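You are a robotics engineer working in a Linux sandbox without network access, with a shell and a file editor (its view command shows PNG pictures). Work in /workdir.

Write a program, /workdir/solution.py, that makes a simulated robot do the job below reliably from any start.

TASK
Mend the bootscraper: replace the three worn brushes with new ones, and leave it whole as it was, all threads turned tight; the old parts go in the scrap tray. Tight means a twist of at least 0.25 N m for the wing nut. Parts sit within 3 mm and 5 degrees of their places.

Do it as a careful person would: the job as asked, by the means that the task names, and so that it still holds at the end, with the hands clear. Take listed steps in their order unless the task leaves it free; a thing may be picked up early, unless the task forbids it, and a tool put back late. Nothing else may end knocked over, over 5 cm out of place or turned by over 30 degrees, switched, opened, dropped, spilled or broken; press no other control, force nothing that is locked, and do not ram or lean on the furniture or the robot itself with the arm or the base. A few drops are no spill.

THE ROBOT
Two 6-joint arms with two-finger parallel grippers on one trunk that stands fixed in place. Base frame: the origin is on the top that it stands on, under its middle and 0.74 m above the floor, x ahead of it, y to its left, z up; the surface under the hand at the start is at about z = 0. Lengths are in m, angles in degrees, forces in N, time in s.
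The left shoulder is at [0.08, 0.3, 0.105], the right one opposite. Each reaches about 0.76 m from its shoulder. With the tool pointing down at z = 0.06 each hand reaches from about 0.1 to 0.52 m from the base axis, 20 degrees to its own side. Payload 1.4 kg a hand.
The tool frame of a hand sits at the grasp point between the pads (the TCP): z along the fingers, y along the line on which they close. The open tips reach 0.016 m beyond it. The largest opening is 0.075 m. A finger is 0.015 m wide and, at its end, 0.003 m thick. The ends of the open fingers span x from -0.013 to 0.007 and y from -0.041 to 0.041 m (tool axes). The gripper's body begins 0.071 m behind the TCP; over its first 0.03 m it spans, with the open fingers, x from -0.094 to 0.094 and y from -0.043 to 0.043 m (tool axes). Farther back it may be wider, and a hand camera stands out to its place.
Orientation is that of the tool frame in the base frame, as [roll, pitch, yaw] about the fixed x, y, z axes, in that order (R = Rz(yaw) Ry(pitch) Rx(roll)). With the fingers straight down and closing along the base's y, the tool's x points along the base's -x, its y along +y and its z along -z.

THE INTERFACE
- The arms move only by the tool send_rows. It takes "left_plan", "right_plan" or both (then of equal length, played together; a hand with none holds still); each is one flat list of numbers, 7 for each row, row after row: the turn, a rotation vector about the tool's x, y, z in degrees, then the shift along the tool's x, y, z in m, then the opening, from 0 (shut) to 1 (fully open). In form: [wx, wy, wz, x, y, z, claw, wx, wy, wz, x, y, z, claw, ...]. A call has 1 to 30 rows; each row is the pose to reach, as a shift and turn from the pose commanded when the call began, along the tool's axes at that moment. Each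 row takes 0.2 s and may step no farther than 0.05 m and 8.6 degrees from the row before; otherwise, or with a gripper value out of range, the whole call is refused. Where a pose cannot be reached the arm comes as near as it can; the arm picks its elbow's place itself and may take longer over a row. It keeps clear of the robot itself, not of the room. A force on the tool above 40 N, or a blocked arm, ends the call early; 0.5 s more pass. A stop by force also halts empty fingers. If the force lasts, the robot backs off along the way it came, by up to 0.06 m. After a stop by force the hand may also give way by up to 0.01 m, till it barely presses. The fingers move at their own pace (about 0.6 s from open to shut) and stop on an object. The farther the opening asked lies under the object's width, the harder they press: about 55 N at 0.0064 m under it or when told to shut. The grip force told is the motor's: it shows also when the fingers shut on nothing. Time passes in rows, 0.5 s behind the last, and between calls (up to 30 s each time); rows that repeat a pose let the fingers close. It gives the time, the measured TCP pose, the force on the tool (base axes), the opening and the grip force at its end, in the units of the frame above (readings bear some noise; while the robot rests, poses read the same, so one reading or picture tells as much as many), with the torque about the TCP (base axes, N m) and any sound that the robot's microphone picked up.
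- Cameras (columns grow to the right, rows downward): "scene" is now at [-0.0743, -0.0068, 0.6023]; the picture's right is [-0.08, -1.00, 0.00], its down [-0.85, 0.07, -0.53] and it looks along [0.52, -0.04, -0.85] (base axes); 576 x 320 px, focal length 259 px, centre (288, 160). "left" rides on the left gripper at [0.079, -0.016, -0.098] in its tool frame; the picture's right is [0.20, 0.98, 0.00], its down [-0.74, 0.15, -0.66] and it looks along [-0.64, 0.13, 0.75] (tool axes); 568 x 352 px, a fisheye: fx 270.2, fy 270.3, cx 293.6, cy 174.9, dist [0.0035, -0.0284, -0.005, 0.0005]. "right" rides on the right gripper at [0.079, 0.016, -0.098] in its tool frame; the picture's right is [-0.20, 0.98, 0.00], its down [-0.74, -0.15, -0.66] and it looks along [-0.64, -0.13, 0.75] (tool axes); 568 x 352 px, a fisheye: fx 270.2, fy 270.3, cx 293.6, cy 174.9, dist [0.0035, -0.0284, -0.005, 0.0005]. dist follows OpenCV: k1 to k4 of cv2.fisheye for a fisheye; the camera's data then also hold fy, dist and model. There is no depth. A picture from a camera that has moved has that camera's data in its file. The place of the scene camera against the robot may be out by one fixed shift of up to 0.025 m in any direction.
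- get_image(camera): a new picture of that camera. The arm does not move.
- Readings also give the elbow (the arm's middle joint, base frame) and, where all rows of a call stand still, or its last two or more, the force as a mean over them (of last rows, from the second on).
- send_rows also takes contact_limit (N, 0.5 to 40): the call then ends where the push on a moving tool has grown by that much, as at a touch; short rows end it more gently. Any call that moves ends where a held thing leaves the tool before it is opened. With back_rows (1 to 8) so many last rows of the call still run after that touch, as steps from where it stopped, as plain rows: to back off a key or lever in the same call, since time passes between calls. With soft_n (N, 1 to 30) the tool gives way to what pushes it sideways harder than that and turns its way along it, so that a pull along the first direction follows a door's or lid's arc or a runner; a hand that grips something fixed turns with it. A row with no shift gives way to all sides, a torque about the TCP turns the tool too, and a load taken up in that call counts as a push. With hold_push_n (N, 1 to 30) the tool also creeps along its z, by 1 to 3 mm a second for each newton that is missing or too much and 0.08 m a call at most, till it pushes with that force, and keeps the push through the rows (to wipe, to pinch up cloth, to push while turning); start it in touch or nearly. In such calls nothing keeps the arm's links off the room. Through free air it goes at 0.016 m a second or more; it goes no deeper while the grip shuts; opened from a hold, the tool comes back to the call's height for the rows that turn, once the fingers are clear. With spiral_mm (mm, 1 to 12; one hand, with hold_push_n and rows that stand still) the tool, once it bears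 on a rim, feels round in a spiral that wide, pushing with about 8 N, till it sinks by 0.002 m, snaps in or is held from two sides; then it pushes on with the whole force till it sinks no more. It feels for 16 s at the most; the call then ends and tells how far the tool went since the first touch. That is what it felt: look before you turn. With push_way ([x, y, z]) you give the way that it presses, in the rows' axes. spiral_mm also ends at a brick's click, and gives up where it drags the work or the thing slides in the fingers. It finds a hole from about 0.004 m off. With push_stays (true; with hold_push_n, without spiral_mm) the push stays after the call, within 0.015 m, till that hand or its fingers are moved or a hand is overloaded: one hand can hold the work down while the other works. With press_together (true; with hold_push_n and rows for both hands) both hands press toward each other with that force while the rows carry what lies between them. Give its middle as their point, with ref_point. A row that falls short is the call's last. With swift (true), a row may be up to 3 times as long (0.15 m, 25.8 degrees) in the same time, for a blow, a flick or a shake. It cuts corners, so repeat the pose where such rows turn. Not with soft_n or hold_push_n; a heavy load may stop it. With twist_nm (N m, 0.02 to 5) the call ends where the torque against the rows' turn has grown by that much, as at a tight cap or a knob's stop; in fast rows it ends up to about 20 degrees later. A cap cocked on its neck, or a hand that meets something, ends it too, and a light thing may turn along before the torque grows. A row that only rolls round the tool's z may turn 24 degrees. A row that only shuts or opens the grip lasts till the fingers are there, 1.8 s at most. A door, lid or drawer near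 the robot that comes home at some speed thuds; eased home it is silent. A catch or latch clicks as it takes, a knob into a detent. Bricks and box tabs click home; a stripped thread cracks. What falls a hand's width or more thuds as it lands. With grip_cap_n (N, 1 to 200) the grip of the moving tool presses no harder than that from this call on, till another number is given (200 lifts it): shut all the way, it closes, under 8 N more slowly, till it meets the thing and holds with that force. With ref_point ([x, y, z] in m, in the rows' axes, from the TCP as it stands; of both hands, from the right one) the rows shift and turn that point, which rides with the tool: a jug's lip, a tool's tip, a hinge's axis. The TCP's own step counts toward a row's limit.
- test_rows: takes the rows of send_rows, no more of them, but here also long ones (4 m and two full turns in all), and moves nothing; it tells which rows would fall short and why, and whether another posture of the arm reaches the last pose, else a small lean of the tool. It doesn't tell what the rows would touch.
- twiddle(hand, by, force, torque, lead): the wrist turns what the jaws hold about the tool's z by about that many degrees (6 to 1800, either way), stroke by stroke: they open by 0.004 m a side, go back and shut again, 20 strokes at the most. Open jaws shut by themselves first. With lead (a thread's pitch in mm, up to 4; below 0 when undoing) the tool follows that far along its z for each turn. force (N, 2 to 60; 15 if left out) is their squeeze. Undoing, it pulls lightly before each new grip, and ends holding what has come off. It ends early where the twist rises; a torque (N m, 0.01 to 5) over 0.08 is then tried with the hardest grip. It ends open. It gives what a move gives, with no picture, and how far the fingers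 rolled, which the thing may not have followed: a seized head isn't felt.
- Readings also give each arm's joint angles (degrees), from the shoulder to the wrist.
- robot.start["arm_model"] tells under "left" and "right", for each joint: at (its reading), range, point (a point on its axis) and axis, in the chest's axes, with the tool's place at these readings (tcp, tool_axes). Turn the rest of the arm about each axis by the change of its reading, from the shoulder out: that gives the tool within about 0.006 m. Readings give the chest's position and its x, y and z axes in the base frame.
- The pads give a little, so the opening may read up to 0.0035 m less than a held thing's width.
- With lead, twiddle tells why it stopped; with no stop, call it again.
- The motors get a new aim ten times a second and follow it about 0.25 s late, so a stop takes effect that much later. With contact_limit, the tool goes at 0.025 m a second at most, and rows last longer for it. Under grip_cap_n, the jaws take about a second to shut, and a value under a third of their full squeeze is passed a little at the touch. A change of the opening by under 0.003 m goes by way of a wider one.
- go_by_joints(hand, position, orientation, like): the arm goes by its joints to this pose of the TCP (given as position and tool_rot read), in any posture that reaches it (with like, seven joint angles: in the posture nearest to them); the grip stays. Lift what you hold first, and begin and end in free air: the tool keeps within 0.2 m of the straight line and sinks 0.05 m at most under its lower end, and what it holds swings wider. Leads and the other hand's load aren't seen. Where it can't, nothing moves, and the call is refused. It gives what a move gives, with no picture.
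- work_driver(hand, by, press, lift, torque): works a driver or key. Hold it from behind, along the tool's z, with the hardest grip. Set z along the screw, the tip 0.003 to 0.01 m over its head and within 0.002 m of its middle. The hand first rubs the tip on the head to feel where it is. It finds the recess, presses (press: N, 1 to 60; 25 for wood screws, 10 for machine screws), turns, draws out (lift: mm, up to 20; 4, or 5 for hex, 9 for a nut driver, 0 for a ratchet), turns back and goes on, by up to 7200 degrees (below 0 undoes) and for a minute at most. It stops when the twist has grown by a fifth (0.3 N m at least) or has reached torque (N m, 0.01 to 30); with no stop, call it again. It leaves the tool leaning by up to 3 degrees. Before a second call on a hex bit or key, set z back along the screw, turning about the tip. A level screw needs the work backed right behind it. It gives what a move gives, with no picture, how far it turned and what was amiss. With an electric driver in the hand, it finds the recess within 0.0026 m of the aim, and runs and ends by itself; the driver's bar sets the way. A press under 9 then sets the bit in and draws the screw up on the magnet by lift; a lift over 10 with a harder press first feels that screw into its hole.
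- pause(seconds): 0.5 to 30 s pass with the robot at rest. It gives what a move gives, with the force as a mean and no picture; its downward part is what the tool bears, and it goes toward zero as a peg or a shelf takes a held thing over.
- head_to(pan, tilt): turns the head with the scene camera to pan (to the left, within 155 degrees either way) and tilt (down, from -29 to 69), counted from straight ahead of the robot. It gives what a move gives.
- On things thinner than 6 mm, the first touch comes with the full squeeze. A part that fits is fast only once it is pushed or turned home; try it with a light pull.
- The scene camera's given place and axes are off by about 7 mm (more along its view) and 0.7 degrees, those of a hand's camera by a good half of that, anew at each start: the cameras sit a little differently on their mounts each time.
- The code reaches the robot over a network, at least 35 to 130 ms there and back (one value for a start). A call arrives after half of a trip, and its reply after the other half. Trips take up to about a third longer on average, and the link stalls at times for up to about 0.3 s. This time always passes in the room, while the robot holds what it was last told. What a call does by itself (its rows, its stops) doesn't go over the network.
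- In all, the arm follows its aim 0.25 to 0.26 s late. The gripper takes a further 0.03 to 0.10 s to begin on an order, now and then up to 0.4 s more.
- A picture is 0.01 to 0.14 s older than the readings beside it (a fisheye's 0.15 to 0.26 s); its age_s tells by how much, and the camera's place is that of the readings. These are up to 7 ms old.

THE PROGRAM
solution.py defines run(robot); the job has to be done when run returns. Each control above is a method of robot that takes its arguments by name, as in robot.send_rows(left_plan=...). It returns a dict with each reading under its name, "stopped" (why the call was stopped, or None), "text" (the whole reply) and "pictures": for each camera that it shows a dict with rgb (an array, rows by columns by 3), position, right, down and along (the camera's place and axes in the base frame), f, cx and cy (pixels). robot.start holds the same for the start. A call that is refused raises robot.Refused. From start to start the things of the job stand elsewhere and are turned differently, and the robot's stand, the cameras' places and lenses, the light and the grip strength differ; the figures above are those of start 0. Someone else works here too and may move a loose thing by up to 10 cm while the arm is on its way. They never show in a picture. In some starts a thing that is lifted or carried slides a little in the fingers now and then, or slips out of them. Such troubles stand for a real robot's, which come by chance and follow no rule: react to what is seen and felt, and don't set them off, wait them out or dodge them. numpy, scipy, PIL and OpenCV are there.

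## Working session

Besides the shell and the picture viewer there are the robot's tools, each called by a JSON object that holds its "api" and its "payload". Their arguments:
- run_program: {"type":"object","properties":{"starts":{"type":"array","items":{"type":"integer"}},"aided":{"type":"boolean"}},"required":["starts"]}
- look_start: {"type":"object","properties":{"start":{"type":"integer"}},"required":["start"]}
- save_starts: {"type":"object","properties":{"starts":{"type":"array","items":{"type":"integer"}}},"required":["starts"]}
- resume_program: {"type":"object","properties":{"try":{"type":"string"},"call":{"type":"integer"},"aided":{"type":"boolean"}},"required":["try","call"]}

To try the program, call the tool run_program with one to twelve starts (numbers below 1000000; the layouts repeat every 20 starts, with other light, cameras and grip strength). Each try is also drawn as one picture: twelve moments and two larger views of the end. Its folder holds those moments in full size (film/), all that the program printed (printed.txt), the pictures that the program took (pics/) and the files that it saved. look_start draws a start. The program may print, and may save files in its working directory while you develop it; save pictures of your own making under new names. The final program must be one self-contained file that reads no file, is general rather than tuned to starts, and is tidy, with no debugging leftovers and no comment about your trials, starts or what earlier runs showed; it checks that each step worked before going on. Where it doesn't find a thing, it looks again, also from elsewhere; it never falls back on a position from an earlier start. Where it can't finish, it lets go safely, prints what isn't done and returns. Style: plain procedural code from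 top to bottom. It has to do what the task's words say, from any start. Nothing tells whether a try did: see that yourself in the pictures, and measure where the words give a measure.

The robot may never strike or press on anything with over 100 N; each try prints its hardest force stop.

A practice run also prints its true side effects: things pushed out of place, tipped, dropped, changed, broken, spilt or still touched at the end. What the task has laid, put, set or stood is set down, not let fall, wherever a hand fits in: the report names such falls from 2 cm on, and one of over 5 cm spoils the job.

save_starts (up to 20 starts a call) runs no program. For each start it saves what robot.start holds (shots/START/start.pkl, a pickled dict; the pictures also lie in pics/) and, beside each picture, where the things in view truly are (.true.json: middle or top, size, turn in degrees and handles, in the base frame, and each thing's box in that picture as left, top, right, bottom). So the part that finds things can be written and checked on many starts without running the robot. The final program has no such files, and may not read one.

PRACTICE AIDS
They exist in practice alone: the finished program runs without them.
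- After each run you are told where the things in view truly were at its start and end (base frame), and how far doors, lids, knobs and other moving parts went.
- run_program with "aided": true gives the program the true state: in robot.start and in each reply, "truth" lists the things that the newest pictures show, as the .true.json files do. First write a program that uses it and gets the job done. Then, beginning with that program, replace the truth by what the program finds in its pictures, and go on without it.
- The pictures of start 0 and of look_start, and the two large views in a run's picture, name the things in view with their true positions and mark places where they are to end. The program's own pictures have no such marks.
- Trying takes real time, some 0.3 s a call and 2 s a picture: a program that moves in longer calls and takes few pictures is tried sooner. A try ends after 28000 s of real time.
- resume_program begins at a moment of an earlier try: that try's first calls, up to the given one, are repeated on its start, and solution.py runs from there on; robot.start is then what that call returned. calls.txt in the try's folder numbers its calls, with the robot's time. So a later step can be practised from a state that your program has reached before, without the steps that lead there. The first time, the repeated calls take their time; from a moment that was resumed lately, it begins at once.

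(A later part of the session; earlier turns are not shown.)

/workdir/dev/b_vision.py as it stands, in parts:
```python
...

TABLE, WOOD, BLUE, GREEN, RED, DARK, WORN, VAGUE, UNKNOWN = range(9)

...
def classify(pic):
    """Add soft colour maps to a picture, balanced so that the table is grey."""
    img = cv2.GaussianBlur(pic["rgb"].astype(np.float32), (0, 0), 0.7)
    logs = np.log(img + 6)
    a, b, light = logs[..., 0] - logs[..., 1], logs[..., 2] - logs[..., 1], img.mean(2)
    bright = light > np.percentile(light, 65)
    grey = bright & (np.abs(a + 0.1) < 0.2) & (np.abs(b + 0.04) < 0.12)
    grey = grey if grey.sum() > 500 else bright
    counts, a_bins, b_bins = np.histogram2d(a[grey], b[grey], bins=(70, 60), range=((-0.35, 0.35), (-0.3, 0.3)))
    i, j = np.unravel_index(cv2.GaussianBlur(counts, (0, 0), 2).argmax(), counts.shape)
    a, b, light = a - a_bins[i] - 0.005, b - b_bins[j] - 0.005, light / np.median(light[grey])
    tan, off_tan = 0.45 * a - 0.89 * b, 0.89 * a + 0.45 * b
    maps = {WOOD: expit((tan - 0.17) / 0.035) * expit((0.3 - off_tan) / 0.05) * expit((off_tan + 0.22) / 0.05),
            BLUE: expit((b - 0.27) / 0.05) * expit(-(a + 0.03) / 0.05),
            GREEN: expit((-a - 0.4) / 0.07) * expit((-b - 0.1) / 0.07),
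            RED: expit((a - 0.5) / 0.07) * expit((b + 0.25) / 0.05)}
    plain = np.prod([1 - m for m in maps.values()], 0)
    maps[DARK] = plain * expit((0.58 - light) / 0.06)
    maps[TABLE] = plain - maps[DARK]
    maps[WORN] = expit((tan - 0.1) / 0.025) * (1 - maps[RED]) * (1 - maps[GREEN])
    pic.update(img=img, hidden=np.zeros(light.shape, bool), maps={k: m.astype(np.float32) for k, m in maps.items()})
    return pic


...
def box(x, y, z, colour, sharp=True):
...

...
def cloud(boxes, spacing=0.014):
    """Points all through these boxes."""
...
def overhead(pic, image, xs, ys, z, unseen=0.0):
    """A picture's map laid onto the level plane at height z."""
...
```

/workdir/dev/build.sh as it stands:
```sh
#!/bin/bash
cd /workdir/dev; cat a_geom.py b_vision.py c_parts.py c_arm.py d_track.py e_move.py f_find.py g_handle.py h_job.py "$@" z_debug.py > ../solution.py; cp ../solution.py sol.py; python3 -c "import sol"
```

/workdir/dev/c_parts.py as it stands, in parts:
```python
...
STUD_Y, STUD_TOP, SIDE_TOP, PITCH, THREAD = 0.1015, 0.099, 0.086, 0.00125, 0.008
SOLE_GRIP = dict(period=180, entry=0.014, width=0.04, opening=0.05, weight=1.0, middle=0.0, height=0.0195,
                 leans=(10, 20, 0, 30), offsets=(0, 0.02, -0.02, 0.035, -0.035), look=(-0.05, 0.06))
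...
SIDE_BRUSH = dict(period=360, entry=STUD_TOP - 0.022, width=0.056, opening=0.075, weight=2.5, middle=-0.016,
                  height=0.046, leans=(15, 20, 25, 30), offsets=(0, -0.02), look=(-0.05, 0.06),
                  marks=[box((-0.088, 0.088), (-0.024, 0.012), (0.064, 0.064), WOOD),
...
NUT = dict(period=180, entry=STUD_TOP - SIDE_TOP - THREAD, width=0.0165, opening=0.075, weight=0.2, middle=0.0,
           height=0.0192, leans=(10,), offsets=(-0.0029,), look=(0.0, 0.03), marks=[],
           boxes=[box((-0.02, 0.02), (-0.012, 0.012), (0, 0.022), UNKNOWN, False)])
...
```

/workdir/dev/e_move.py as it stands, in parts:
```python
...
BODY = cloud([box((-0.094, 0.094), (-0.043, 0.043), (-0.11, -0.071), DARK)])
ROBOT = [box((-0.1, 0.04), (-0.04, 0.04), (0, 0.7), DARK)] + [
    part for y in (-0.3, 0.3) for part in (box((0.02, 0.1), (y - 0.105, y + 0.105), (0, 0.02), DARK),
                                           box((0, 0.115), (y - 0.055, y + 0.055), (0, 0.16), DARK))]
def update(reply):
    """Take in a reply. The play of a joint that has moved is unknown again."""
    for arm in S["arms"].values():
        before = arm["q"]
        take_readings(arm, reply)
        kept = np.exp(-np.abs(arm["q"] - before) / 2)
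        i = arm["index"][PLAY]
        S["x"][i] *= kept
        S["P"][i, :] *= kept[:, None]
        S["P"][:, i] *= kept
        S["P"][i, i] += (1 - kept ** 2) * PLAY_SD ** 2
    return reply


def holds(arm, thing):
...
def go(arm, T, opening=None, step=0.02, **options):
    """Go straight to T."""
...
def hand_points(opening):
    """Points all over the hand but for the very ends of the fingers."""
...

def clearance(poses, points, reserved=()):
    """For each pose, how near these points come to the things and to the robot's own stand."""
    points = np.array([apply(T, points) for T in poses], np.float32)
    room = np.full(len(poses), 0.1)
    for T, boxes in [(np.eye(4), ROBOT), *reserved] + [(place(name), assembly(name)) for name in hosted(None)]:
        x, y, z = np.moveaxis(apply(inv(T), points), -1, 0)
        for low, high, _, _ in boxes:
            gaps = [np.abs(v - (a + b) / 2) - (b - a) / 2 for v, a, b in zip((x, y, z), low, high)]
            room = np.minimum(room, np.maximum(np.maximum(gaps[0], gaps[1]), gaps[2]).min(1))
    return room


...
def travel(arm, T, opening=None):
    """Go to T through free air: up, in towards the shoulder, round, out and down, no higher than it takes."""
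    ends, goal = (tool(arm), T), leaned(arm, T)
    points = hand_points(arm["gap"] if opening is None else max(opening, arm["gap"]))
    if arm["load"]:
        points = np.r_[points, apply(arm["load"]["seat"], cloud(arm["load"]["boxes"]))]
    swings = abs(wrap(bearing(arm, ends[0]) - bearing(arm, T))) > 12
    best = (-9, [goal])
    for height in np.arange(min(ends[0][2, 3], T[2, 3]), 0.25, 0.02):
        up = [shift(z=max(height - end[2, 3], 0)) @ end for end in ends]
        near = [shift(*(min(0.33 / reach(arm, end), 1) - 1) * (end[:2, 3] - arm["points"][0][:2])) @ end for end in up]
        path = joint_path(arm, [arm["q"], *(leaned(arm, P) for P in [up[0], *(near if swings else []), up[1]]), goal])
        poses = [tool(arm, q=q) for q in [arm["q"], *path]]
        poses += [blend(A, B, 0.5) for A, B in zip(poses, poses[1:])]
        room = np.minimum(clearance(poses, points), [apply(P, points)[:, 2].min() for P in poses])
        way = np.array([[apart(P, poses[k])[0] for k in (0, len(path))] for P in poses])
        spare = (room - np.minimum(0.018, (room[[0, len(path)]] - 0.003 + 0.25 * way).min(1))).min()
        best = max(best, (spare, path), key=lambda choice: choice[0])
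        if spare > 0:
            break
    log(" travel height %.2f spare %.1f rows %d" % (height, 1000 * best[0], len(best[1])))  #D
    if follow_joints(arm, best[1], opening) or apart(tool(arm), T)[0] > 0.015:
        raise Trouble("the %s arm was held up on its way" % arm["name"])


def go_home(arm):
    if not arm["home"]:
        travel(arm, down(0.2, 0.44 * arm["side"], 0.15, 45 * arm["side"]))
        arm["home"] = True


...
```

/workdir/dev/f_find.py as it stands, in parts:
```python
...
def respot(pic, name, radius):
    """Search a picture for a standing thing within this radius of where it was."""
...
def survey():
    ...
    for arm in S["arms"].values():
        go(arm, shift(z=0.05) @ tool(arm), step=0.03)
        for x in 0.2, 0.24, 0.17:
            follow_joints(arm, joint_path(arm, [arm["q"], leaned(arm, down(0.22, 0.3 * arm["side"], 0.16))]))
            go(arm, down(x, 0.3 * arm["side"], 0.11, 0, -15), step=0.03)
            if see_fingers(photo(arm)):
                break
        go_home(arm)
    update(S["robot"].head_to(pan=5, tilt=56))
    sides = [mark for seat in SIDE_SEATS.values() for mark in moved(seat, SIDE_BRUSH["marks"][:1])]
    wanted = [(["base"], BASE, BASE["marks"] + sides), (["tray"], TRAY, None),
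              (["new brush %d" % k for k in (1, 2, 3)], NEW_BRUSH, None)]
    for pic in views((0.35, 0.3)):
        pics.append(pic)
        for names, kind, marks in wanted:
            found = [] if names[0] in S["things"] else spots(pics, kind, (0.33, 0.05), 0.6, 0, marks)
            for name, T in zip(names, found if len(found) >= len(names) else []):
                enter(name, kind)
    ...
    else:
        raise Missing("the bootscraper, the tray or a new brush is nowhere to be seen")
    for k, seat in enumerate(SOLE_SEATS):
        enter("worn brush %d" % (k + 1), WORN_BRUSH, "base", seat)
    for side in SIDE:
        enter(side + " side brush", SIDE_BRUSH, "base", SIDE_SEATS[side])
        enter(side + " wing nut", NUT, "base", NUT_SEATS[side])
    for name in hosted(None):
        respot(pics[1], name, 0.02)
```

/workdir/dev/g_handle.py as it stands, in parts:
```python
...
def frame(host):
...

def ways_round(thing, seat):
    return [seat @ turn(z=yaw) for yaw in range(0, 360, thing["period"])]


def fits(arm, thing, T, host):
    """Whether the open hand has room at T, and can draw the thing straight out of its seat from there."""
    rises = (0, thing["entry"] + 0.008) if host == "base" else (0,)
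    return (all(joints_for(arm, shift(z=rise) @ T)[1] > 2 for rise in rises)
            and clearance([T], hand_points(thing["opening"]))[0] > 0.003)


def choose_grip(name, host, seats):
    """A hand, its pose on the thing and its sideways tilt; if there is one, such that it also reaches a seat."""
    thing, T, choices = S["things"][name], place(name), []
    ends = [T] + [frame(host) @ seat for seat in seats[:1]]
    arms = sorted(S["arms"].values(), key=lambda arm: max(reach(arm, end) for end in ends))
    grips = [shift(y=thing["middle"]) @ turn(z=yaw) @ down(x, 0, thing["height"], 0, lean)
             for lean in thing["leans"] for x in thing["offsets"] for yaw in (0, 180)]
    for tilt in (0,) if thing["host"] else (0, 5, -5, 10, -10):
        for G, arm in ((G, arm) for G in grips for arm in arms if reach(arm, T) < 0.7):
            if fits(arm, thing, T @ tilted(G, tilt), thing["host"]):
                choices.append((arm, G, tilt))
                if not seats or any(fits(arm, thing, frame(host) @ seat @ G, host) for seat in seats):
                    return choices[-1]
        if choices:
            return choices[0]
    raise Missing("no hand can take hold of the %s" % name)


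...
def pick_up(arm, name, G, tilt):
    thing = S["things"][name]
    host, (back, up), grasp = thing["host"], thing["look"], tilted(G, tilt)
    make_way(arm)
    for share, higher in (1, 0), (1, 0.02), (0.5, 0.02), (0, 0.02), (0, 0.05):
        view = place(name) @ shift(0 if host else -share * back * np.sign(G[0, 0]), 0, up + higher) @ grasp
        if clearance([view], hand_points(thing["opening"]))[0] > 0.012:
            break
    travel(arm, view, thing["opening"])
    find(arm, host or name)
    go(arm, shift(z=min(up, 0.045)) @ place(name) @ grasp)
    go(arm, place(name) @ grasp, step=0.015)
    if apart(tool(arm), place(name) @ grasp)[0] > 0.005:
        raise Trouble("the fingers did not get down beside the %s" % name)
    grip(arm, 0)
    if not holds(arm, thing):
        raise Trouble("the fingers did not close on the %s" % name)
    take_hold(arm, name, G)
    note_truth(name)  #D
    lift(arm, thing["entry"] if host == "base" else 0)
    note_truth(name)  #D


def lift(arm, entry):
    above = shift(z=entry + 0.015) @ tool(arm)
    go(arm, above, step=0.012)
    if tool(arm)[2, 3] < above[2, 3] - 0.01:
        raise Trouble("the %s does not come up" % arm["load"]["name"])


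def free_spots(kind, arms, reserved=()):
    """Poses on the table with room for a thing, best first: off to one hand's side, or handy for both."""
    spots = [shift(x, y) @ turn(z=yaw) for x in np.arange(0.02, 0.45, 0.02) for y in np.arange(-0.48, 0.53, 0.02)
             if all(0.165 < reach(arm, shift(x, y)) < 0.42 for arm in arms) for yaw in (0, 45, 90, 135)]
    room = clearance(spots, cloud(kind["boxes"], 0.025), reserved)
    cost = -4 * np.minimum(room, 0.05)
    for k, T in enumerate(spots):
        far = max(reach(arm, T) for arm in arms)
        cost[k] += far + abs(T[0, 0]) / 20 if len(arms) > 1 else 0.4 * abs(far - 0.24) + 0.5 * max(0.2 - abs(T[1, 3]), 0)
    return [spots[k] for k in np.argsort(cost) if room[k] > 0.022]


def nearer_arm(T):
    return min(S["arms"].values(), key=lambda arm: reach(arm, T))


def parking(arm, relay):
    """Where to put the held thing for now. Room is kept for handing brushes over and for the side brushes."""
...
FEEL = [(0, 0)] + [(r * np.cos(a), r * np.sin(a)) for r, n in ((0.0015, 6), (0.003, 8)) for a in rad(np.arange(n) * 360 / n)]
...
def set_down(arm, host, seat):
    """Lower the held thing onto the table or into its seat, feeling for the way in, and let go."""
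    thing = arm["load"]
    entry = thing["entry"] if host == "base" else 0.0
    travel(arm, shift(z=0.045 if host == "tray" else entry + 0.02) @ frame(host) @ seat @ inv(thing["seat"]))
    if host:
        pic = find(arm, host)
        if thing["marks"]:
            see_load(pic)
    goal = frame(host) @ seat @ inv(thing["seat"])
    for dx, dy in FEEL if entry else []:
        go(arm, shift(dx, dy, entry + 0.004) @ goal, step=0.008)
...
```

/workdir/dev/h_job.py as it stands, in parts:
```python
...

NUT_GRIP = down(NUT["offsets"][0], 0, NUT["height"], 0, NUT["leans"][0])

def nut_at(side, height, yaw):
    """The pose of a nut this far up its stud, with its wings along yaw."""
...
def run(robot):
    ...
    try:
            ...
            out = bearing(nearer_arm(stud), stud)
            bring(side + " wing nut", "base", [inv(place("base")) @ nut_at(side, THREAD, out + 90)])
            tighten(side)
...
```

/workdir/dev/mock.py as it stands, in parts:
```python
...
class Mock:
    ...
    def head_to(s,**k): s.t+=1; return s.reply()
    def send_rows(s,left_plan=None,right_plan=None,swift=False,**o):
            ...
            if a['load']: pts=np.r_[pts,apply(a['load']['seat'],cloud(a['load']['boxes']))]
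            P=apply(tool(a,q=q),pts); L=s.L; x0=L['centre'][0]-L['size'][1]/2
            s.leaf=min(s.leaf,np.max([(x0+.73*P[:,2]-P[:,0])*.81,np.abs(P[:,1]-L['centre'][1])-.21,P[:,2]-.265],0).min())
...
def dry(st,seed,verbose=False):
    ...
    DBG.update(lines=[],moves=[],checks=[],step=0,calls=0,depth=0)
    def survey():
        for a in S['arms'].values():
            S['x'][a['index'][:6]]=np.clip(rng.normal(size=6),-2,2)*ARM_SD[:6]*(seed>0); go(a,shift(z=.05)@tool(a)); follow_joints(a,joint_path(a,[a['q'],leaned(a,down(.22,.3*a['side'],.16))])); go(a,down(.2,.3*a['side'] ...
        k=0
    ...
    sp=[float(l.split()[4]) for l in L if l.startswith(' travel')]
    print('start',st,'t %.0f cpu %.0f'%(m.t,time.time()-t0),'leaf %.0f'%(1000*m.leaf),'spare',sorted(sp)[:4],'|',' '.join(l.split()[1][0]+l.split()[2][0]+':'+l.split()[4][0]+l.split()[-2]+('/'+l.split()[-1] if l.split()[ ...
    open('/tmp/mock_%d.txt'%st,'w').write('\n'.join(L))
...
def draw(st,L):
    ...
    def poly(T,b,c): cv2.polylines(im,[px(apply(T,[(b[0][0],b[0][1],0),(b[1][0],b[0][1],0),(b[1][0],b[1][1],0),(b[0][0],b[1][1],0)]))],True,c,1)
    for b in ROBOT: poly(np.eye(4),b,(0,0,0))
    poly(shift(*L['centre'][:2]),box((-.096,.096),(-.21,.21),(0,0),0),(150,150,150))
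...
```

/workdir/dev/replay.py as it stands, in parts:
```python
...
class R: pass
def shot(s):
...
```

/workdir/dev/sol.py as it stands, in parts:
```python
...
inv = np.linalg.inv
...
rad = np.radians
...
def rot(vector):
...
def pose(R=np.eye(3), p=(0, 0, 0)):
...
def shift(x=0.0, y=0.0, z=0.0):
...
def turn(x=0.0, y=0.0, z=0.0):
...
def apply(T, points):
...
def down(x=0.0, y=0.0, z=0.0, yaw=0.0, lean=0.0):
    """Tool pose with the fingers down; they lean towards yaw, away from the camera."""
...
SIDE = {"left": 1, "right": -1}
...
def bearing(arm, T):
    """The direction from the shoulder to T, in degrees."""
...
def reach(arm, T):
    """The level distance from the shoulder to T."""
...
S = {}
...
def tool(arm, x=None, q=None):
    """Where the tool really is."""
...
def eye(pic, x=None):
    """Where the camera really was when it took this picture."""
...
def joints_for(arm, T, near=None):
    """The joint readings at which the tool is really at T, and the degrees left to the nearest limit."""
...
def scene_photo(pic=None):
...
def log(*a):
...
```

View /workdir/pics/m.png

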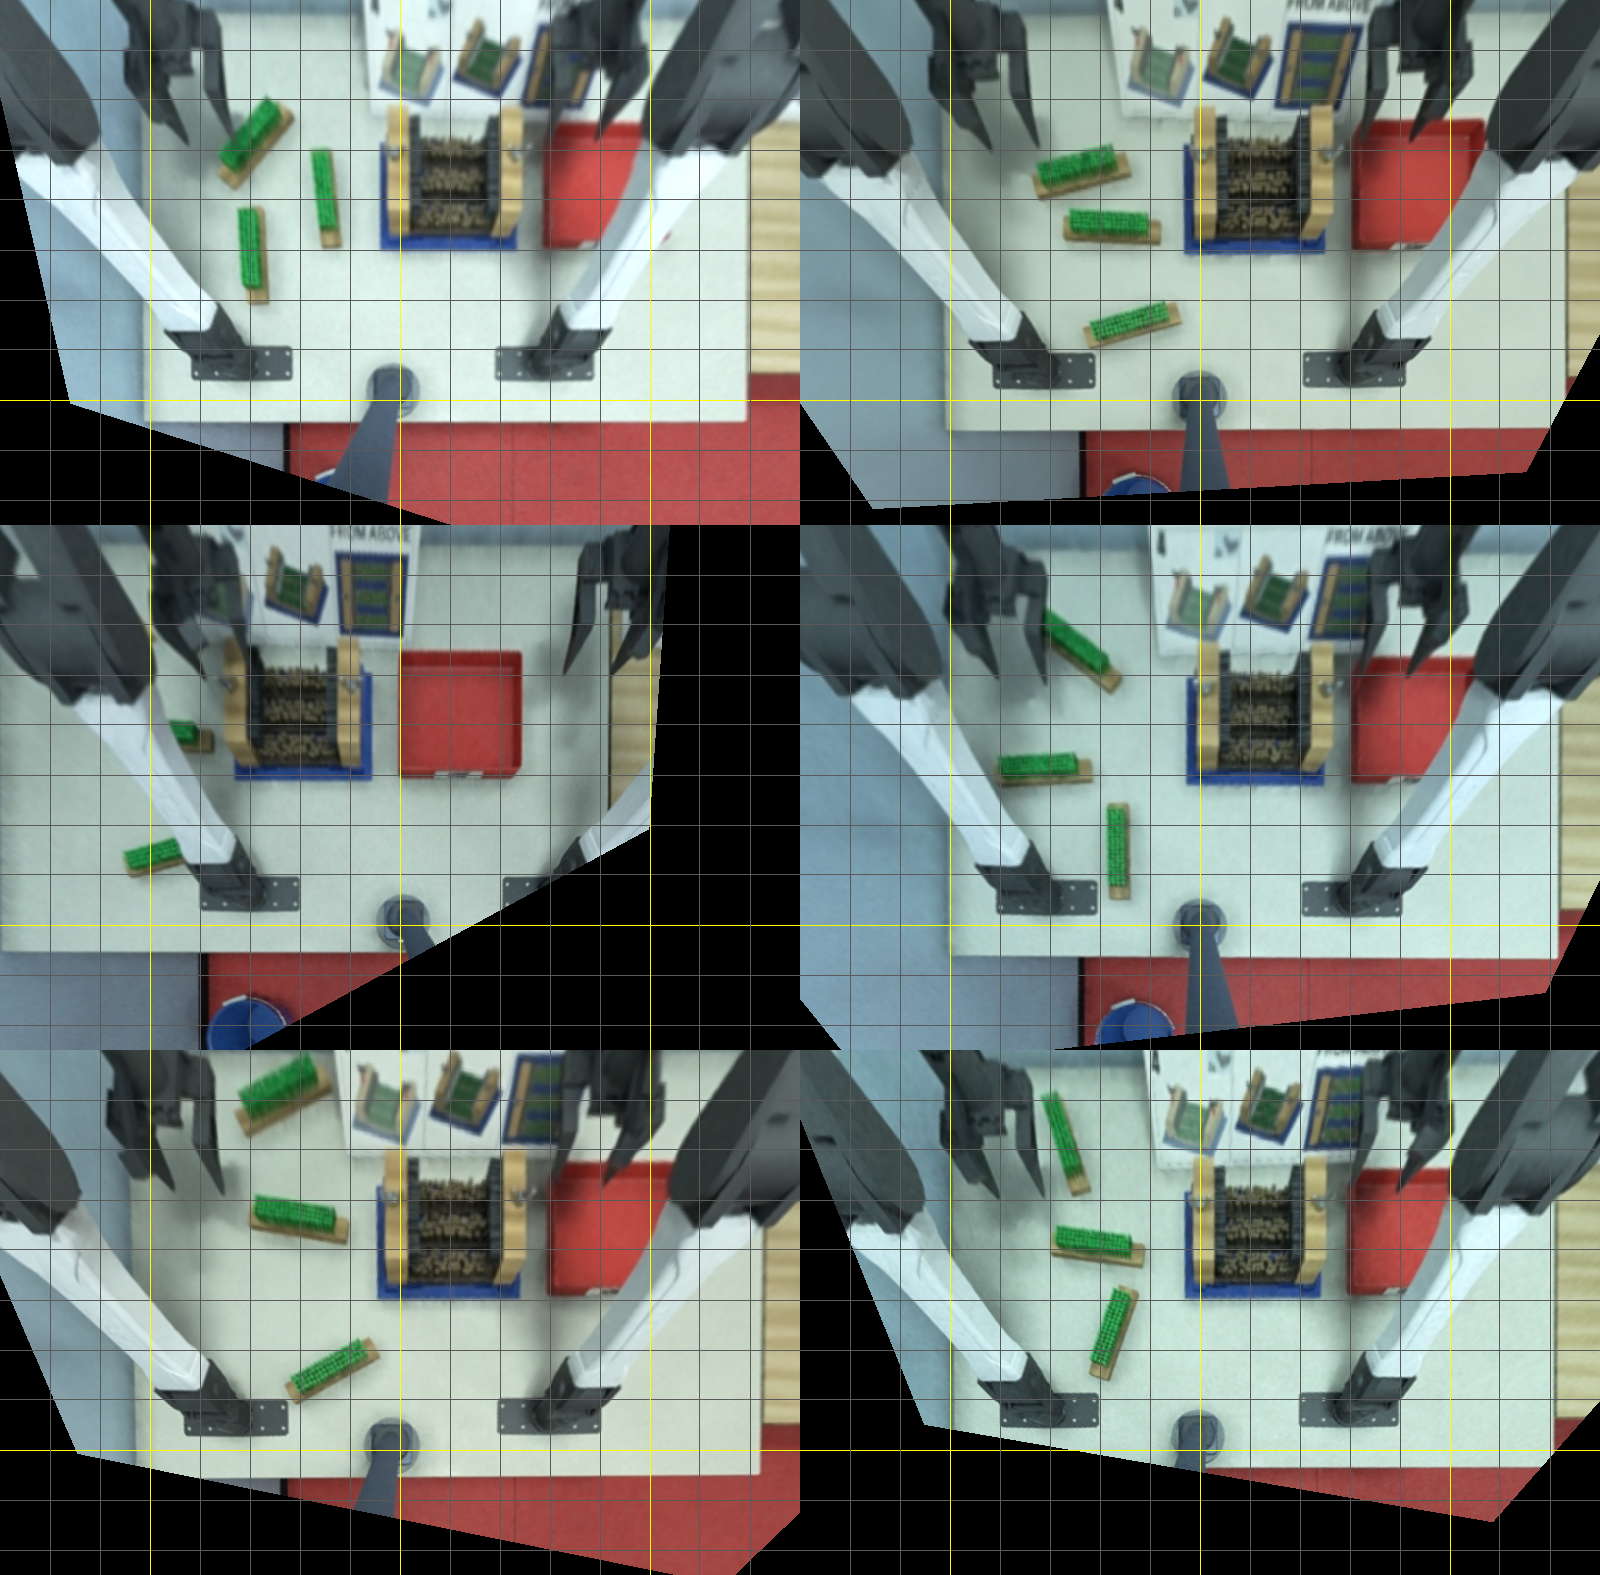

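```bash
cd /workdir/dev; python3 - <<'E'
s=open('b_vision.py').read()
s=s.replace("TABLE, WOOD, BLUE, GREEN, RED, DARK, WORN, VAGUE, UNKNOWN = range(9)","TABLE, GREY, WOOD, BLUE, GREEN, RED, DARK, WORN, VAGUE, UNKNOWN = range(10)")
s=s.replace("    maps[WORN] =","    maps[GREY] = expit((0.085 - np.hypot(a, b)) / 0.01)\n    maps[WORN] =")
open('b_vision.py','w').write(s)

s=open('e_move.py').read()
s=s.replace("""ROBOT = [box((-0.1, 0.04), (-0.04, 0.04), (0, 0.7), DARK)] + [""","""ROBOT = [box((-0.1, 0.05), (-0.05, 0.05), (0, 0.7), DARK), box((-1, -0.04), (-1, 1), (0, 0.005), DARK)] + [""")
s=s.replace("""    for T, boxes in [(np.eye(4), ROBOT), *reserved] +""","""    beyond = [box((-1, 1), (end, 3 * end), (0, 1), DARK) for end in S["ends"].values()]
    for T, boxes in [(np.eye(4), ROBOT + beyond), *reserved] +""")
s=s.replace("how near these points come to the things and to the robot's own stand.","how near these points come to the things, the robot's own stand and the table's ends.")
s=s.replace("""        travel(arm, down(0.2, 0.44 * arm["side"], 0.15, 45 * arm["side"]))""","""        T = shift(0.2, arm["side"] * np.clip(abs(S["ends"][arm["name"]]) - 0.15, 0.3, 0.44), 0.15)
        travel(arm, T @ down(yaw=bearing(arm, T)))""")
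s=s.replace("""    points = hand_points(arm["gap"] if opening is None else max(opening, arm["gap"]))
    if arm["load"]:
        points = np.r_[points, apply(arm["load"]["seat"], cloud(arm["load"]["boxes"]))]
""","""    points = bulk(arm, max(opening or 0, arm["gap"]))
""")
s=s.replace('''def clearance(''','''def bulk(arm, opening):
    """Points all over the hand and what it holds."""
    held = [apply(arm["load"]["seat"], cloud(arm["load"]["boxes"]))] if arm["load"] else []
    return np.concatenate([hand_points(opening), *held])


def clearance(''')
s=s.replace("""        spare = (room - np.minimum(0.018, (room[[0, len(path)]] - 0.003 + 0.25 * way).min(1))).min()
        best = max(best, (spare, path), key=lambda choice: choice[0])
        if spare > 0:
            break""","""        spare = np.minimum(room - np.minimum(0.018, (room[[0, len(path)]] - 0.003 + 0.25 * way).min(1)), 0).sum()
        best = max(best, (spare - height / 20, path), key=lambda choice: choice[0])
        if best[0] > -(height + 0.02) / 20:
            break""").replace("(height, 1000 * best[0], len(best[1]))","(height, 1000 * (best[0] + height / 20), len(best[1]))")
open('e_move.py','w').write(s)

s=open('f_find.py').read()
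s=s.replace('''def survey():''','''def table_end(pics, side):
    """How far the bare table goes on beside a shoulder."""
    ys = side * np.arange(0.42, 0.8, 0.005)
    bare = np.max([overhead(pic, pic["maps"][GREY], np.arange(-0.02, 0.03, 0.005), ys, 0) for pic in pics], 0)
    return ys[np.argmax(np.r_[bare.mean(1)[:-1], 0] < 0.3)] - 0.015 * side


def survey():''')
s=s.replace('''    for arm in S["arms"].values():
        go(arm, shift(z=0.05)''','''    update(S["robot"].head_to(pan=0, tilt=60))
    pics.append(scene_photo())
    S["ends"] = {name: table_end(pics, side) for name, side in SIDE.items()}
    log("ENDS", S["ends"])  #D
    for arm in S["arms"].values():
        go(arm, shift(z=0.05)''').replace('''    update(S["robot"].head_to(pan=5, tilt=56))
''','').replace("respot(pics[1], name, 0.02)","respot(pics[2], name, 0.02)")
open('f_find.py','w').write(s)

s=open('g_handle.py').read()
s=s.replace('''for arm in arms if reach(arm, T) < 0.7):''','''for arm in arms):''')
s=s.replace('''    arms = sorted(S["arms"].values(), key=lambda arm: max(reach(arm, end) for end in ends))
''','''    arms = [arm for arm in S["arms"].values() if arm is nearer_arm(T) or abs(bearing(arm, T)) < 73 and reach(arm, T) < 0.6]
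    arms.sort(key=lambda arm: max(reach(arm, end) for end in ends))
''')
s=s.replace('''def nearer_arm(T):
    return min(S["arms"].values(), key=lambda arm: reach(arm, T))


''','')
s=s.replace('''def ways_round(''','''def nearer_arm(T):
    return min(S["arms"].values(), key=lambda arm: reach(arm, T))


def ways_round(''')
s=s.replace('''    lift(arm, thing["entry"] if host == "base" else 0)
''','''    lift(arm, thing["entry"] if host == "base" else 0)
    if doorway(arm, tool(arm)) is not None:
        go(arm, doorway(arm, tool(arm)))
''')
s=s.replace('''def lift(arm, entry):''','''def doorway(arm, T):
    """If the load is hemmed in above T, as between the studs: the pose a step nearer where it is free."""
    nearer = T @ shift(y=-0.04 * np.sign(T[0, 1]))
    room = clearance([shift(z=0.02) @ P for P in (T, nearer)], bulk(arm, arm["gap"]))
    return nearer if room[0] < 0.01 < room[1] else None


def lift(arm, entry):''')
s=s.replace('''    travel(arm, shift(z=0.045 if host == "tray" else entry + 0.02) @ frame(host) @ seat @ inv(thing["seat"]))
''','''    above = shift(z=0.045 if host == "tray" else entry + 0.018) @ frame(host) @ seat @ inv(thing["seat"])
    door = doorway(arm, above)
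    travel(arm, above if door is None else door)
''')
s=s.replace('''    for dx, dy in FEEL''','''    if door is not None:
        go(arm, shift(z=entry + 0.018) @ goal, step=0.012)
    for dx, dy in FEEL''')
s=s.replace("for x in np.arange(0.02, 0.45, 0.02) for y in np.arange(-0.48, 0.53, 0.02)","for x in np.arange(0.02, 0.45, 0.02) for y in np.arange(-0.6, 0.61, 0.02)")
s=s.replace("cost[k] += far + abs(T[0, 0]) / 20 if","cost[k] += far + abs(T[0, 0]) / 20 - min(T[0, 3], 0.16) if")
open('g_handle.py','w').write(s)
s=open('mock.py').read()
s=s.replace("    def survey():\n","    def survey():\n        by=[t for t in T if t['name']=='bootscraper base'][0]['centre'][1]; S['ends']=dict(left=by+.59,right=by-.59)\n")
s=s.replace("    for b in ROBOT:","    for b in ROBOT+[box((0,.7),S['ends'].values(),(0,0),0)]:")
s=s.replace("            P=apply(tool(a,q=q),pts);","            E=a['chest']\n            for ax,p,an in zip(a['axes'][:2],a['points'][:2],rad(q-a['at'])): E=E@pose(rot(ax*an),p-rot(ax*an)@p)\n            s.elbow=min(getattr(s,'elbow',9),S['ends']['left']-apply(E,a['points'][2])[1])\n            P=apply(tool(a,q=q),pts);")
s=s.replace("'leaf %.0f'%(1000*m.leaf)","'leaf %.0f elbow %.0f'%(1000*m.leaf,1000*m.elbow)")
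open('mock.py','w').write(s)
E
./build.sh x_none.py; cat > t_ends.py <<'E'
from replay import *
for s in range(20):
    T=shot(s); p=scene_photo(R.start['pictures']['scene']); by=[t for t in T if t['name']=='bootscraper base'][0]['centre'][1]
    print(s,by,R.start['head pan, tilt'],'%.3f %.3f'%(table_end([p],1)-by,table_end([p],-1)-by))
E
python3 t_ends.py; (python3 mock.py 1 0 2 3 4 5 8 13 15 17 2>&1 | cut -c1-400)
```

```text
0 -0.108 [-4.6, 58.3] 0.588 -0.532
1 -0.108 [-9.7, 56.3] 0.513 -0.587
2 -0.008 [0.4, 59.6] 0.593 -0.577
3 0.192 [28.6, 58.2] 0.593 -0.597
4 0.092 [4.0, 52.9] 0.543 -0.497
5 -0.058 [-1.5, 56.4] 0.598 -0.607
6 -0.108 [-17.7, 65.1] 0.608 -0.572
7 -0.058 [-11.7, 49.6] 0.463 -0.607
8 0.192 [17.2, 50.4] 0.593 -0.597
9 -0.008 [-12.7, 52.2] 0.413 -0.597
10 -0.108 [3.2, 63.2] 0.603 -0.607
11 -0.008 [-1.4, 57.0] 0.588 -0.587
12 0.092 [18.6, 51.1] 0.608 -0.497
13 -0.108 [-11.5, 59.4] 0.623 -0.597
14 -0.108 [-4.8, 54.0] 0.598 -0.602
15 -0.108 [-3.9, 57.3] 0.588 -0.582
16 -0.108 [6.6, 64.2] 0.598 -0.597
17 -0.058 [8.3, 48.4] 0.593 -0.347
18 -0.058 [-3.1, 61.9] 0.593 -0.602
19 -0.108 [-8.6, 60.9] 0.608 -0.582
start 0 t 398 cpu 16 leaf 52 elbow 105 spare [-8.0, -0.9, -0.8, -0.4] | rs:r15 ls:r15 wb:r10 wb:r10 wb:r10 nb:l30 nb:l10 nb:r10 nb:l10 ls:r15 lw:r10 lw:l10 rs:r15 rw:r10 []
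start 2 t 351 cpu 15 leaf 27 elbow 258 spare [-164.8, -113.1, -26.3, -15.4] | rs:r15 ls:l15 wb:r10 wb:r10 wb:r10 nb:l20 nb:l10 nb:l10 ls:l15 lw:l10 rs:r15 rw:r10 []
Trying again: the left hand cannot reach [0.36 0.49 0.08]
Trying again: the left hand cannot reach [0.36 0.49 0.08]
Trying again: the left hand cannot reach [0.36 0.49 0.08]
Trying again: the left hand cannot reach [0.36 0.49 0.08]
Trying again: the left hand cannot reach [0.36 0.49 0.08]
Trying again: the left hand cannot reach [0.36 0.49 0.08]
Trying again: the left hand cannot reach [0.36 0.49 0.08]
Trying again: the left hand cannot reach [0.36 0.49 0.08]
Trying again: the left hand cannot reach [0.36 0.49 0.08]
Trying again: the left hand cannot reach [0.36 0.49 0.08]
Trying again: the left hand cannot reach [0.36 0.49 0.08]
Trying again: the left hand cannot reach [0.36 0.49 0.08]
Not done: the new brush 2 could not be brought to its place
start 3 t 235 cpu 8 leaf 50 elbow 434 spare [-0.5, -0.2, 0.0, 0.0] | rs:l15 ls:l15 wb:r20 wb:l10 wb:r10 wb:l10 nb:l10 nb:l10 nb:l10 nb:l10 nb:l10 nb:l10 nb:l10 nb:l10 nb:l10 nb:l10 nb:l10 nb:l10 nb:l10 ['TROUBLE the left hand cannot reach [0.36 0.49 0.08]', 'TROUBLE the left hand cannot reach [0.36 0.49 0.08]', 'TROUBLE the left hand cannot reach [0.36 0.49 0.08]']
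start 4 t 392 cpu 12 leaf 3 elbow 309 spare [-10.2, -0.9, -0.8, -0.8] | rs:l15 ls:l15 wb:r10 wb:l10 wb:r10 wb:r20 nb:l10 nb:l10 nb:l10 ls:l15 lw:l10 rs:l15 rw:r10 rw:l10 []
Trying again: the right hand cannot reach [ 0.15 -0.55  0.11]
Trying again: the right hand cannot reach [ 0.15 -0.55  0.11]
Trying again: the right hand cannot reach [ 0.15 -0.55  0.11]
Trying again: the right hand cannot reach [ 0.15 -0.55  0.11]
Trying again: the right hand cannot reach [ 0.15 -0.55  0.11]
Trying again: the right hand cannot reach [ 0.15 -0.55  0.11]
Trying again: the right hand cannot reach [ 0.15 -0.55  0.11]
Trying again: the right hand cannot reach [ 0.15 -0.55  0.11]
Trying again: the right hand cannot reach [ 0.15 -0.55  0.11]
Trying again: the right hand cannot reach [ 0.15 -0.55  0.11]
Trying again: the right hand cannot reach [ 0.15 -0.55  0.11]
Trying again: the right hand cannot reach [ 0.15 -0.55  0.11]
Not done: the right side brush could not be brought to its place
start 5 t 275 cpu 15 leaf 49 elbow 190 spare [-3.9, -0.2, -0.1, 0.0] | rs:r15 ls:l15 wb:r10 wb:r10 wb:r10 nb:l10 nb:l10 nb:l10 ls:l15 lw:l10 rs:r15 rs:r15 rs:r15 rs:r15 rs:r15 rs:r15 rs:r15 rs:r15 rs:r15 rs:r15 rs:r15 rs:r15 ['TROUBLE the right hand cannot reach [ 0.15 -0.55  0.11]', 'TROUBLE the right hand cannot reach [ 0.15 -0.55  0.11]', 'TROUBLE the right hand cannot reach [ 0.15 -0.55  0.11]
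Trying again: the left hand cannot reach [0.45 0.54 0.08]
Trying again: the left hand cannot reach [0.45 0.54 0.08]
Trying again: the left hand cannot reach [0.45 0.54 0.08]
Trying again: the left hand cannot reach [0.45 0.54 0.08]
Trying again: the left hand cannot reach [0.45 0.54 0.08]
Trying again: the left hand cannot reach [0.45 0.54 0.08]
Trying again: the left hand cannot reach [0.45 0.54 0.08]
Trying again: the left hand cannot reach [0.45 0.54 0.08]
Trying again: the left hand cannot reach [0.45 0.54 0.08]
Trying again: the left hand cannot reach [0.45 0.54 0.08]
Trying again: the left hand cannot reach [0.45 0.54 0.08]
Trying again: the left hand cannot reach [0.45 0.54 0.08]
Not done: the new brush 3 could not be brought to its place
start 8 t 255 cpu 14 leaf 54 elbow 429 spare [-11.5, -0.4, -0.3, 0.0] | rs:l15 ls:l15 wb:r20 wb:l10 wb:r10 wb:l10 nb:l10 nb:l10 nb:l10 nb:l10 nb:l10 nb:l10 nb:l10 nb:l10 nb:l10 nb:l10 nb:l10 nb:l10 nb:l10 nb:l10 ['TROUBLE the left hand cannot reach [0.45 0.54 0.08]', 'TROUBLE the left hand cannot reach [0.45 0.54 0.08]', 'TROUBLE the left hand cannot reach [0.45 0.54 0.08]']
Not done: the left wing nut could not be brought to its place
start 13 t 400 cpu 18 leaf 28 elbow 141 spare [-8.0, 0.0, 0.0, 0.0] | rs:r15 ls:r15 wb:r10 wb:r10 wb:r10 nb:l10 nb:r10 nb:l10 nb:r10 nb:l30/-5 ls:r15 lw:r10 lw:r10 lw:r10 lw:r10 lw:r10 lw:r10 lw:r10 lw:r10 lw:r10 lw:r10 lw:r10 lw:r10 ['NOT DONE the left wing nut could not be brought to its place']
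start 15 t 401 cpu 14 leaf 40 elbow 131 spare [-7.3, -1.0, -0.9, -0.7] | rs:r15 ls:r15 wb:r10 wb:r10 wb:r10 nb:l10 nb:r10 nb:l20 nb:l10 ls:r15 lw:r10 lw:l10 rs:r15 rw:r10 []
start 17 t 354 cpu 11 leaf 53 elbow 146 spare [-11.9, -4.0, -1.2, -0.5] | rs:r15 ls:l15 wb:r10 wb:r10 wb:r10 nb:l20 nb:l10 nb:l10 ls:l15 lw:l10 rs:r15 rw:r10 []
```

View /workdir/pics/m.png

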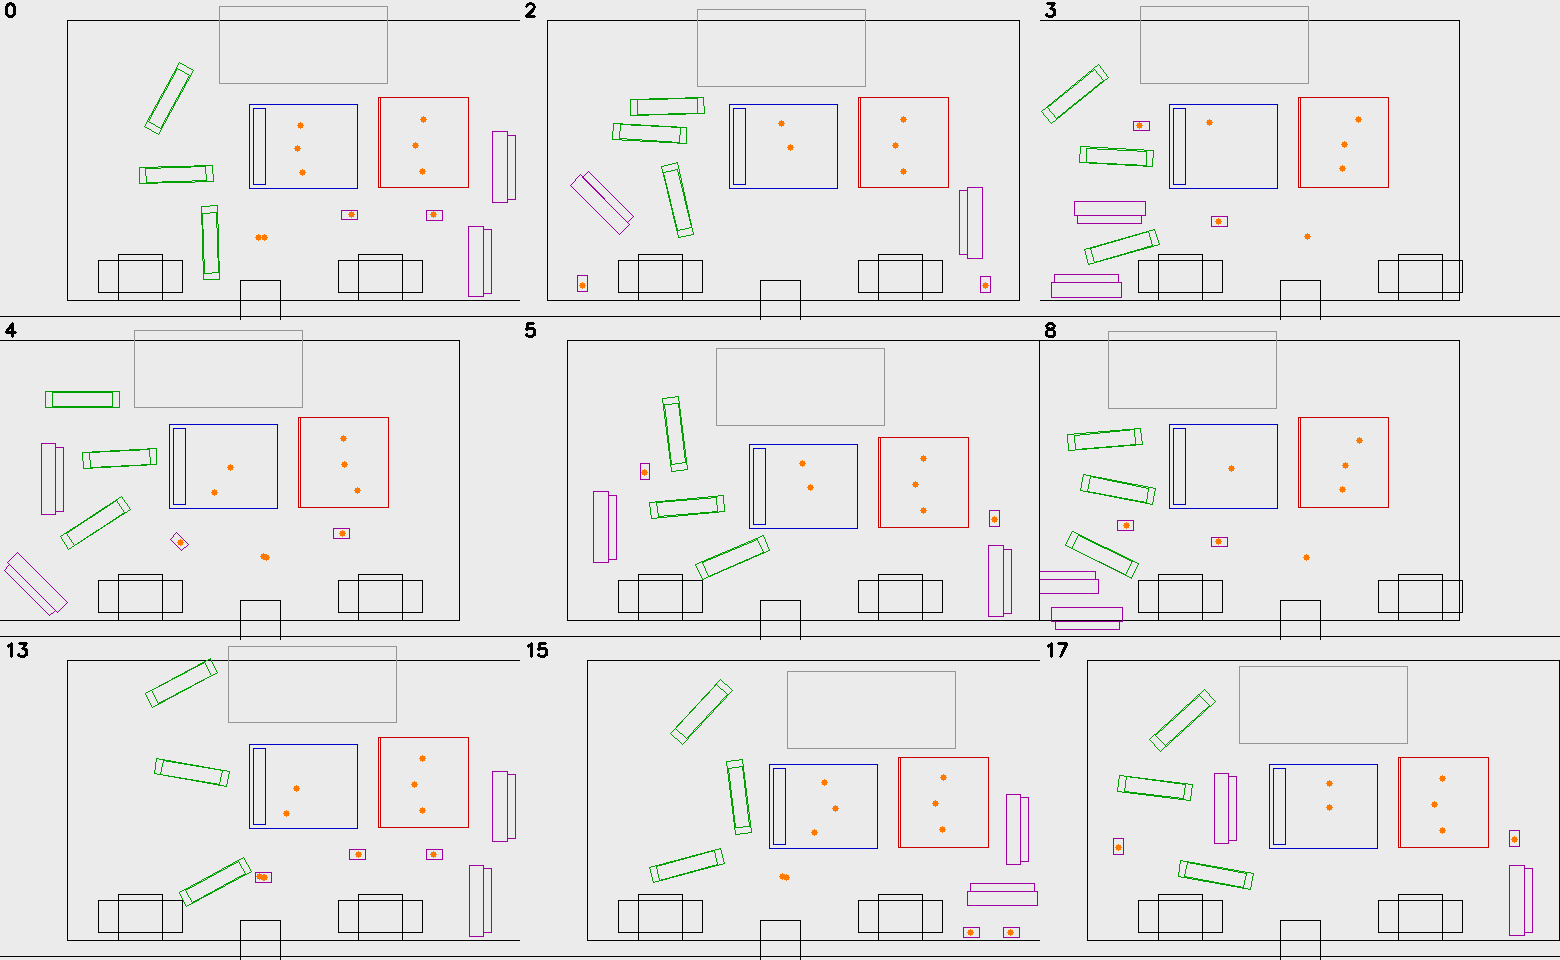

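```bash
cd /workdir/dev; python3 - <<'E'
s=open('c_parts.py').read()
s=s.replace("middle=0.0, height=0.0195","middle=0.0, height=0.0085").replace("height=0.046,","height=0.035,").replace("height=0.0192, leans=(10,), offsets=(-0.0029,)","height=0.008, leans=(10, 15, 20), offsets=(0,)")
open('c_parts.py','w').write(s)
s=open('g_handle.py').read()
s=s.replace('''    grips = [shift(y=thing["middle"]) @ turn(z=yaw) @ down(x, 0, thing["height"], 0, lean)
             for lean in thing["leans"] for x in thing["offsets"] for yaw in (0, 180)]
''','''    grips = [grip_pose(thing, x, yaw, lean) for lean in thing["leans"] for x in thing["offsets"] for yaw in (0, 180)]
''')
s=s.replace('''def fits(''','''def grip_pose(kind, x, yaw, lean):
    """The tool's pose on a part, with the ends of the pads at the part's gripping height."""
    pads = shift(y=kind["middle"]) @ turn(z=yaw) @ down(x, 0, kind["height"] + 0.00006 * lean, 0, lean)
    return pads @ shift(0.001, 0, -0.011)


def fits(''')
s=s.replace('''    return (all(joints_for(arm, shift(z=rise) @ T)[1] > 2 for rise in rises)
''','''    return (all(margin > 2 and abs(q[5]) < 103 for q, margin in (joints_for(arm, shift(z=rise) @ T) for rise in rises))
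''')
open('g_handle.py','w').write(s)
s=open('h_job.py').read()
s=s.replace('''down(NUT["offsets"][0], 0, NUT["height"], 0, NUT["leans"][0])''','grip_pose(NUT, 0, 0, 10)').replace("nut_at(side, THREAD, out + 90)","nut_at(side, THREAD, out + 20)")
open('h_job.py','w').write(s)
s=open('e_move.py').read()
s=s.replace("best = max(best, (spare - height / 20, path), key","best = max(best, (spare - height / 20, path, height, room.min()), key")
s=s.replace('''log(" travel height %.2f spare %.1f rows %d" % (height, 1000 * (best[0] + height / 20), len(best[1])))''','''log(" travel height %.2f room %.1f rows %d" % (best[2], 1000 * best[3], len(best[1])))''')
open('e_move.py','w').write(s)
E
./build.sh x_none.py; (python3 mock.py 1 0 2 3 4 5 8 13 15 17 2>&1 | cut -c1-300 | uniq > /tmp/a.txt &  python3 mock.py 2 1 6 7 9 10 11 12 14 16 18 19 2>&1 | cut -c1-300 | uniq > /tmp/b.txt; wait); cat /tmp/a.txt /tmp/b.txt
```

```text
start 0 t 373 cpu 15 leaf 52 elbow 105 spare [-1.0, 3.4, 4.2, 7.0] | rs:r15 ls:r15 wb:r10 wb:r10 wb:r10 nb:l30 nb:l10 nb:r10 nb:l10 ls:r15 lw:r10 rs:r15 rw:r10 []
start 2 t 351 cpu 13 leaf 27 elbow 268 spare [-3.7, 3.6, 4.3, 4.9] | rs:r15 ls:l15 wb:r10 wb:r10 wb:r10 nb:l10 nb:l10 nb:l10 ls:l15 lw:l10 rs:r15 rw:r10 []
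start 3 t 411 cpu 17 leaf 46 elbow 339 spare [2.7, 3.6, 3.6, 5.5] | rs:l15 ls:l15 wb:r20 wb:l10 wb:r10 wb:l10 nb:l10 nb:l10 nb:l10/5 ls:l15 lw:l10 rs:l15 rw:l10 []
start 4 t 371 cpu 15 leaf 0 elbow 311 spare [5.4, 5.5, 8.1, 8.5] | rs:l15 ls:l15 wb:r10 wb:l10 wb:r10 wb:r20 nb:l10 nb:l10 nb:l10 ls:l15 lw:l10 rs:l15 rw:r10 []
start 5 t 332 cpu 12 leaf 49 elbow 187 spare [2.6, 3.1, 4.1, 7.0] | rs:r15 ls:l15 wb:r10 wb:r10 wb:r10 nb:l10 nb:l10 nb:l10 ls:l15 lw:l10 rs:r15 rw:r10 []
start 8 t 390 cpu 16 leaf 45 elbow 394 spare [1.4, 2.6, 5.2, 5.5] | rs:l15 ls:l15 wb:r20 wb:l10 wb:r10 wb:l10 nb:l10 nb:l10 nb:l10 ls:l15 lw:l10 rs:l15 rw:l10 []
start 13 t 400 cpu 17 leaf 28 elbow 138 spare [4.4, 4.6, 4.7, 5.9] | rs:r15 ls:r15 wb:r10 wb:r10 wb:r10 nb:l10 nb:r10 nb:l10 nb:r10 nb:l30/-5 ls:r15 lw:r10 rs:r15 rw:r10 []
start 15 t 410 cpu 18 leaf 41 elbow 130 spare [6.4, 6.9, 7.5, 7.5] | rs:r15 ls:r15 wb:r10 wb:r10 wb:r10 nb:l10 nb:r10 nb:l10 nb:r10 nb:l10 ls:r15 lw:r10 rs:r15 rw:r10 []
start 17 t 353 cpu 14 leaf 53 elbow 129 spare [1.7, 2.7, 6.2, 7.0] | rs:r15 ls:l15 wb:r10 wb:r10 wb:r10 nb:l10 nb:l10 nb:l10 ls:l15 lw:l10 rs:r15 rw:r10 []
start 1 t 402 cpu 17 leaf 52 elbow 177 spare [4.5, 4.5, 5.6, 6.9] | rs:r15 ls:r15 wb:r10 wb:r10 wb:r10 nb:r10 nb:l10 nb:r10 nb:l10 ls:r15 lw:r10 rs:r15 rw:r10 []
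start 6 t 378 cpu 15 leaf 46 elbow 156 spare [-0.6, 4.4, 4.4, 7.0] | rs:r15 ls:r15 wb:r10 wb:r10 wb:r10 nb:l30 nb:l10 nb:r10 nb:l10 ls:r15 lw:r10 rs:r15 rw:r10 []
start 7 t 351 cpu 12 leaf 54 elbow 206 spare [4.5, 4.9, 6.3, 8.4] | rs:r15 ls:l15 wb:r10 wb:r10 wb:r10 nb:l10 nb:l10 nb:l10 ls:l15 lw:l10 rs:r15 rw:r10 []
start 9 t 343 cpu 13 leaf 54 elbow 252 spare [4.1, 5.0, 5.3, 5.7] | rs:r15 ls:l15 wb:r10 wb:r10 wb:r10 nb:l10 nb:l10 nb:l10 ls:l15 lw:l10 rs:r15 rw:r10 []
start 10 t 410 cpu 16 leaf 47 elbow 128 spare [-0.7, 4.6, 4.6, 7.0] | rs:r15 ls:r15 wb:r10 wb:r10 wb:r10 nb:l10 nb:r10 nb:l10 nb:r10 nb:l10 ls:r15 lw:r10 rs:r15 rw:r10 []
start 11 t 349 cpu 14 leaf 45 elbow 251 spare [-3.8, -2.4, -0.3, 3.1] | rs:r15 ls:l15 wb:r10 wb:r10 wb:r10 nb:l10 nb:l10 nb:l10 ls:l15 lw:l10 rs:r15 rw:r10 []
start 12 t 361 cpu 14 leaf 44 elbow 348 spare [1.3, 4.6, 4.6, 7.2] | rs:r15 ls:l15 wb:r10 wb:l10 wb:r10 wb:l20 nb:l10 nb:l10 nb:l10 ls:l15 lw:l10 rs:r15 rw:r10 []
start 14 t 375 cpu 19 leaf 45 elbow 154 spare [-0.1, 4.5, 4.6, 7.4] | rs:r15 ls:r15 wb:r10 wb:r10 wb:r10 nb:l30 nb:l10 nb:r10 nb:l10 ls:r15 lw:r10 rs:r15 rw:r10 []
Trying again: the left hand cannot reach [0.09 0.16 0.18]
Not done: the new brush 1 could not be brought to its place
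start 16 t 181 cpu 18 leaf 48 elbow 182 spare [4.4, 6.8, 8.3, 8.9] | rs:r15 ls:r15 wb:r10 wb:r10 wb:r10 nb:l30 nb:l30 nb:l30 nb:l30 nb:l30 nb:l30 nb:l30 nb:l30 nb:l30 nb:l30 nb:l30 nb:l30 ['TROUBLE the left hand cannot reach [0.09 0.16 0.18]', 'TROUBLE the left hand cannot reach [0.09 0.16 0.18]', '
start 18 t 329 cpu 12 leaf 41 elbow 161 spare [3.8, 4.2, 7.7, 8.2] | rs:r15 ls:l15 wb:r10 wb:r10 wb:r10 nb:l10 nb:l10 nb:l10 ls:l15 lw:l10 rs:r15 rw:r10 []
start 19 t 412 cpu 13 leaf 40 elbow 145 spare [3.1, 4.9, 5.3, 6.8] | rs:r15 ls:r15 wb:r10 wb:r10 wb:r10 nb:l10 nb:r10 nb:l10 nb:r10 nb:l10 ls:r15 lw:r10 rs:r15 rw:r10 []
```

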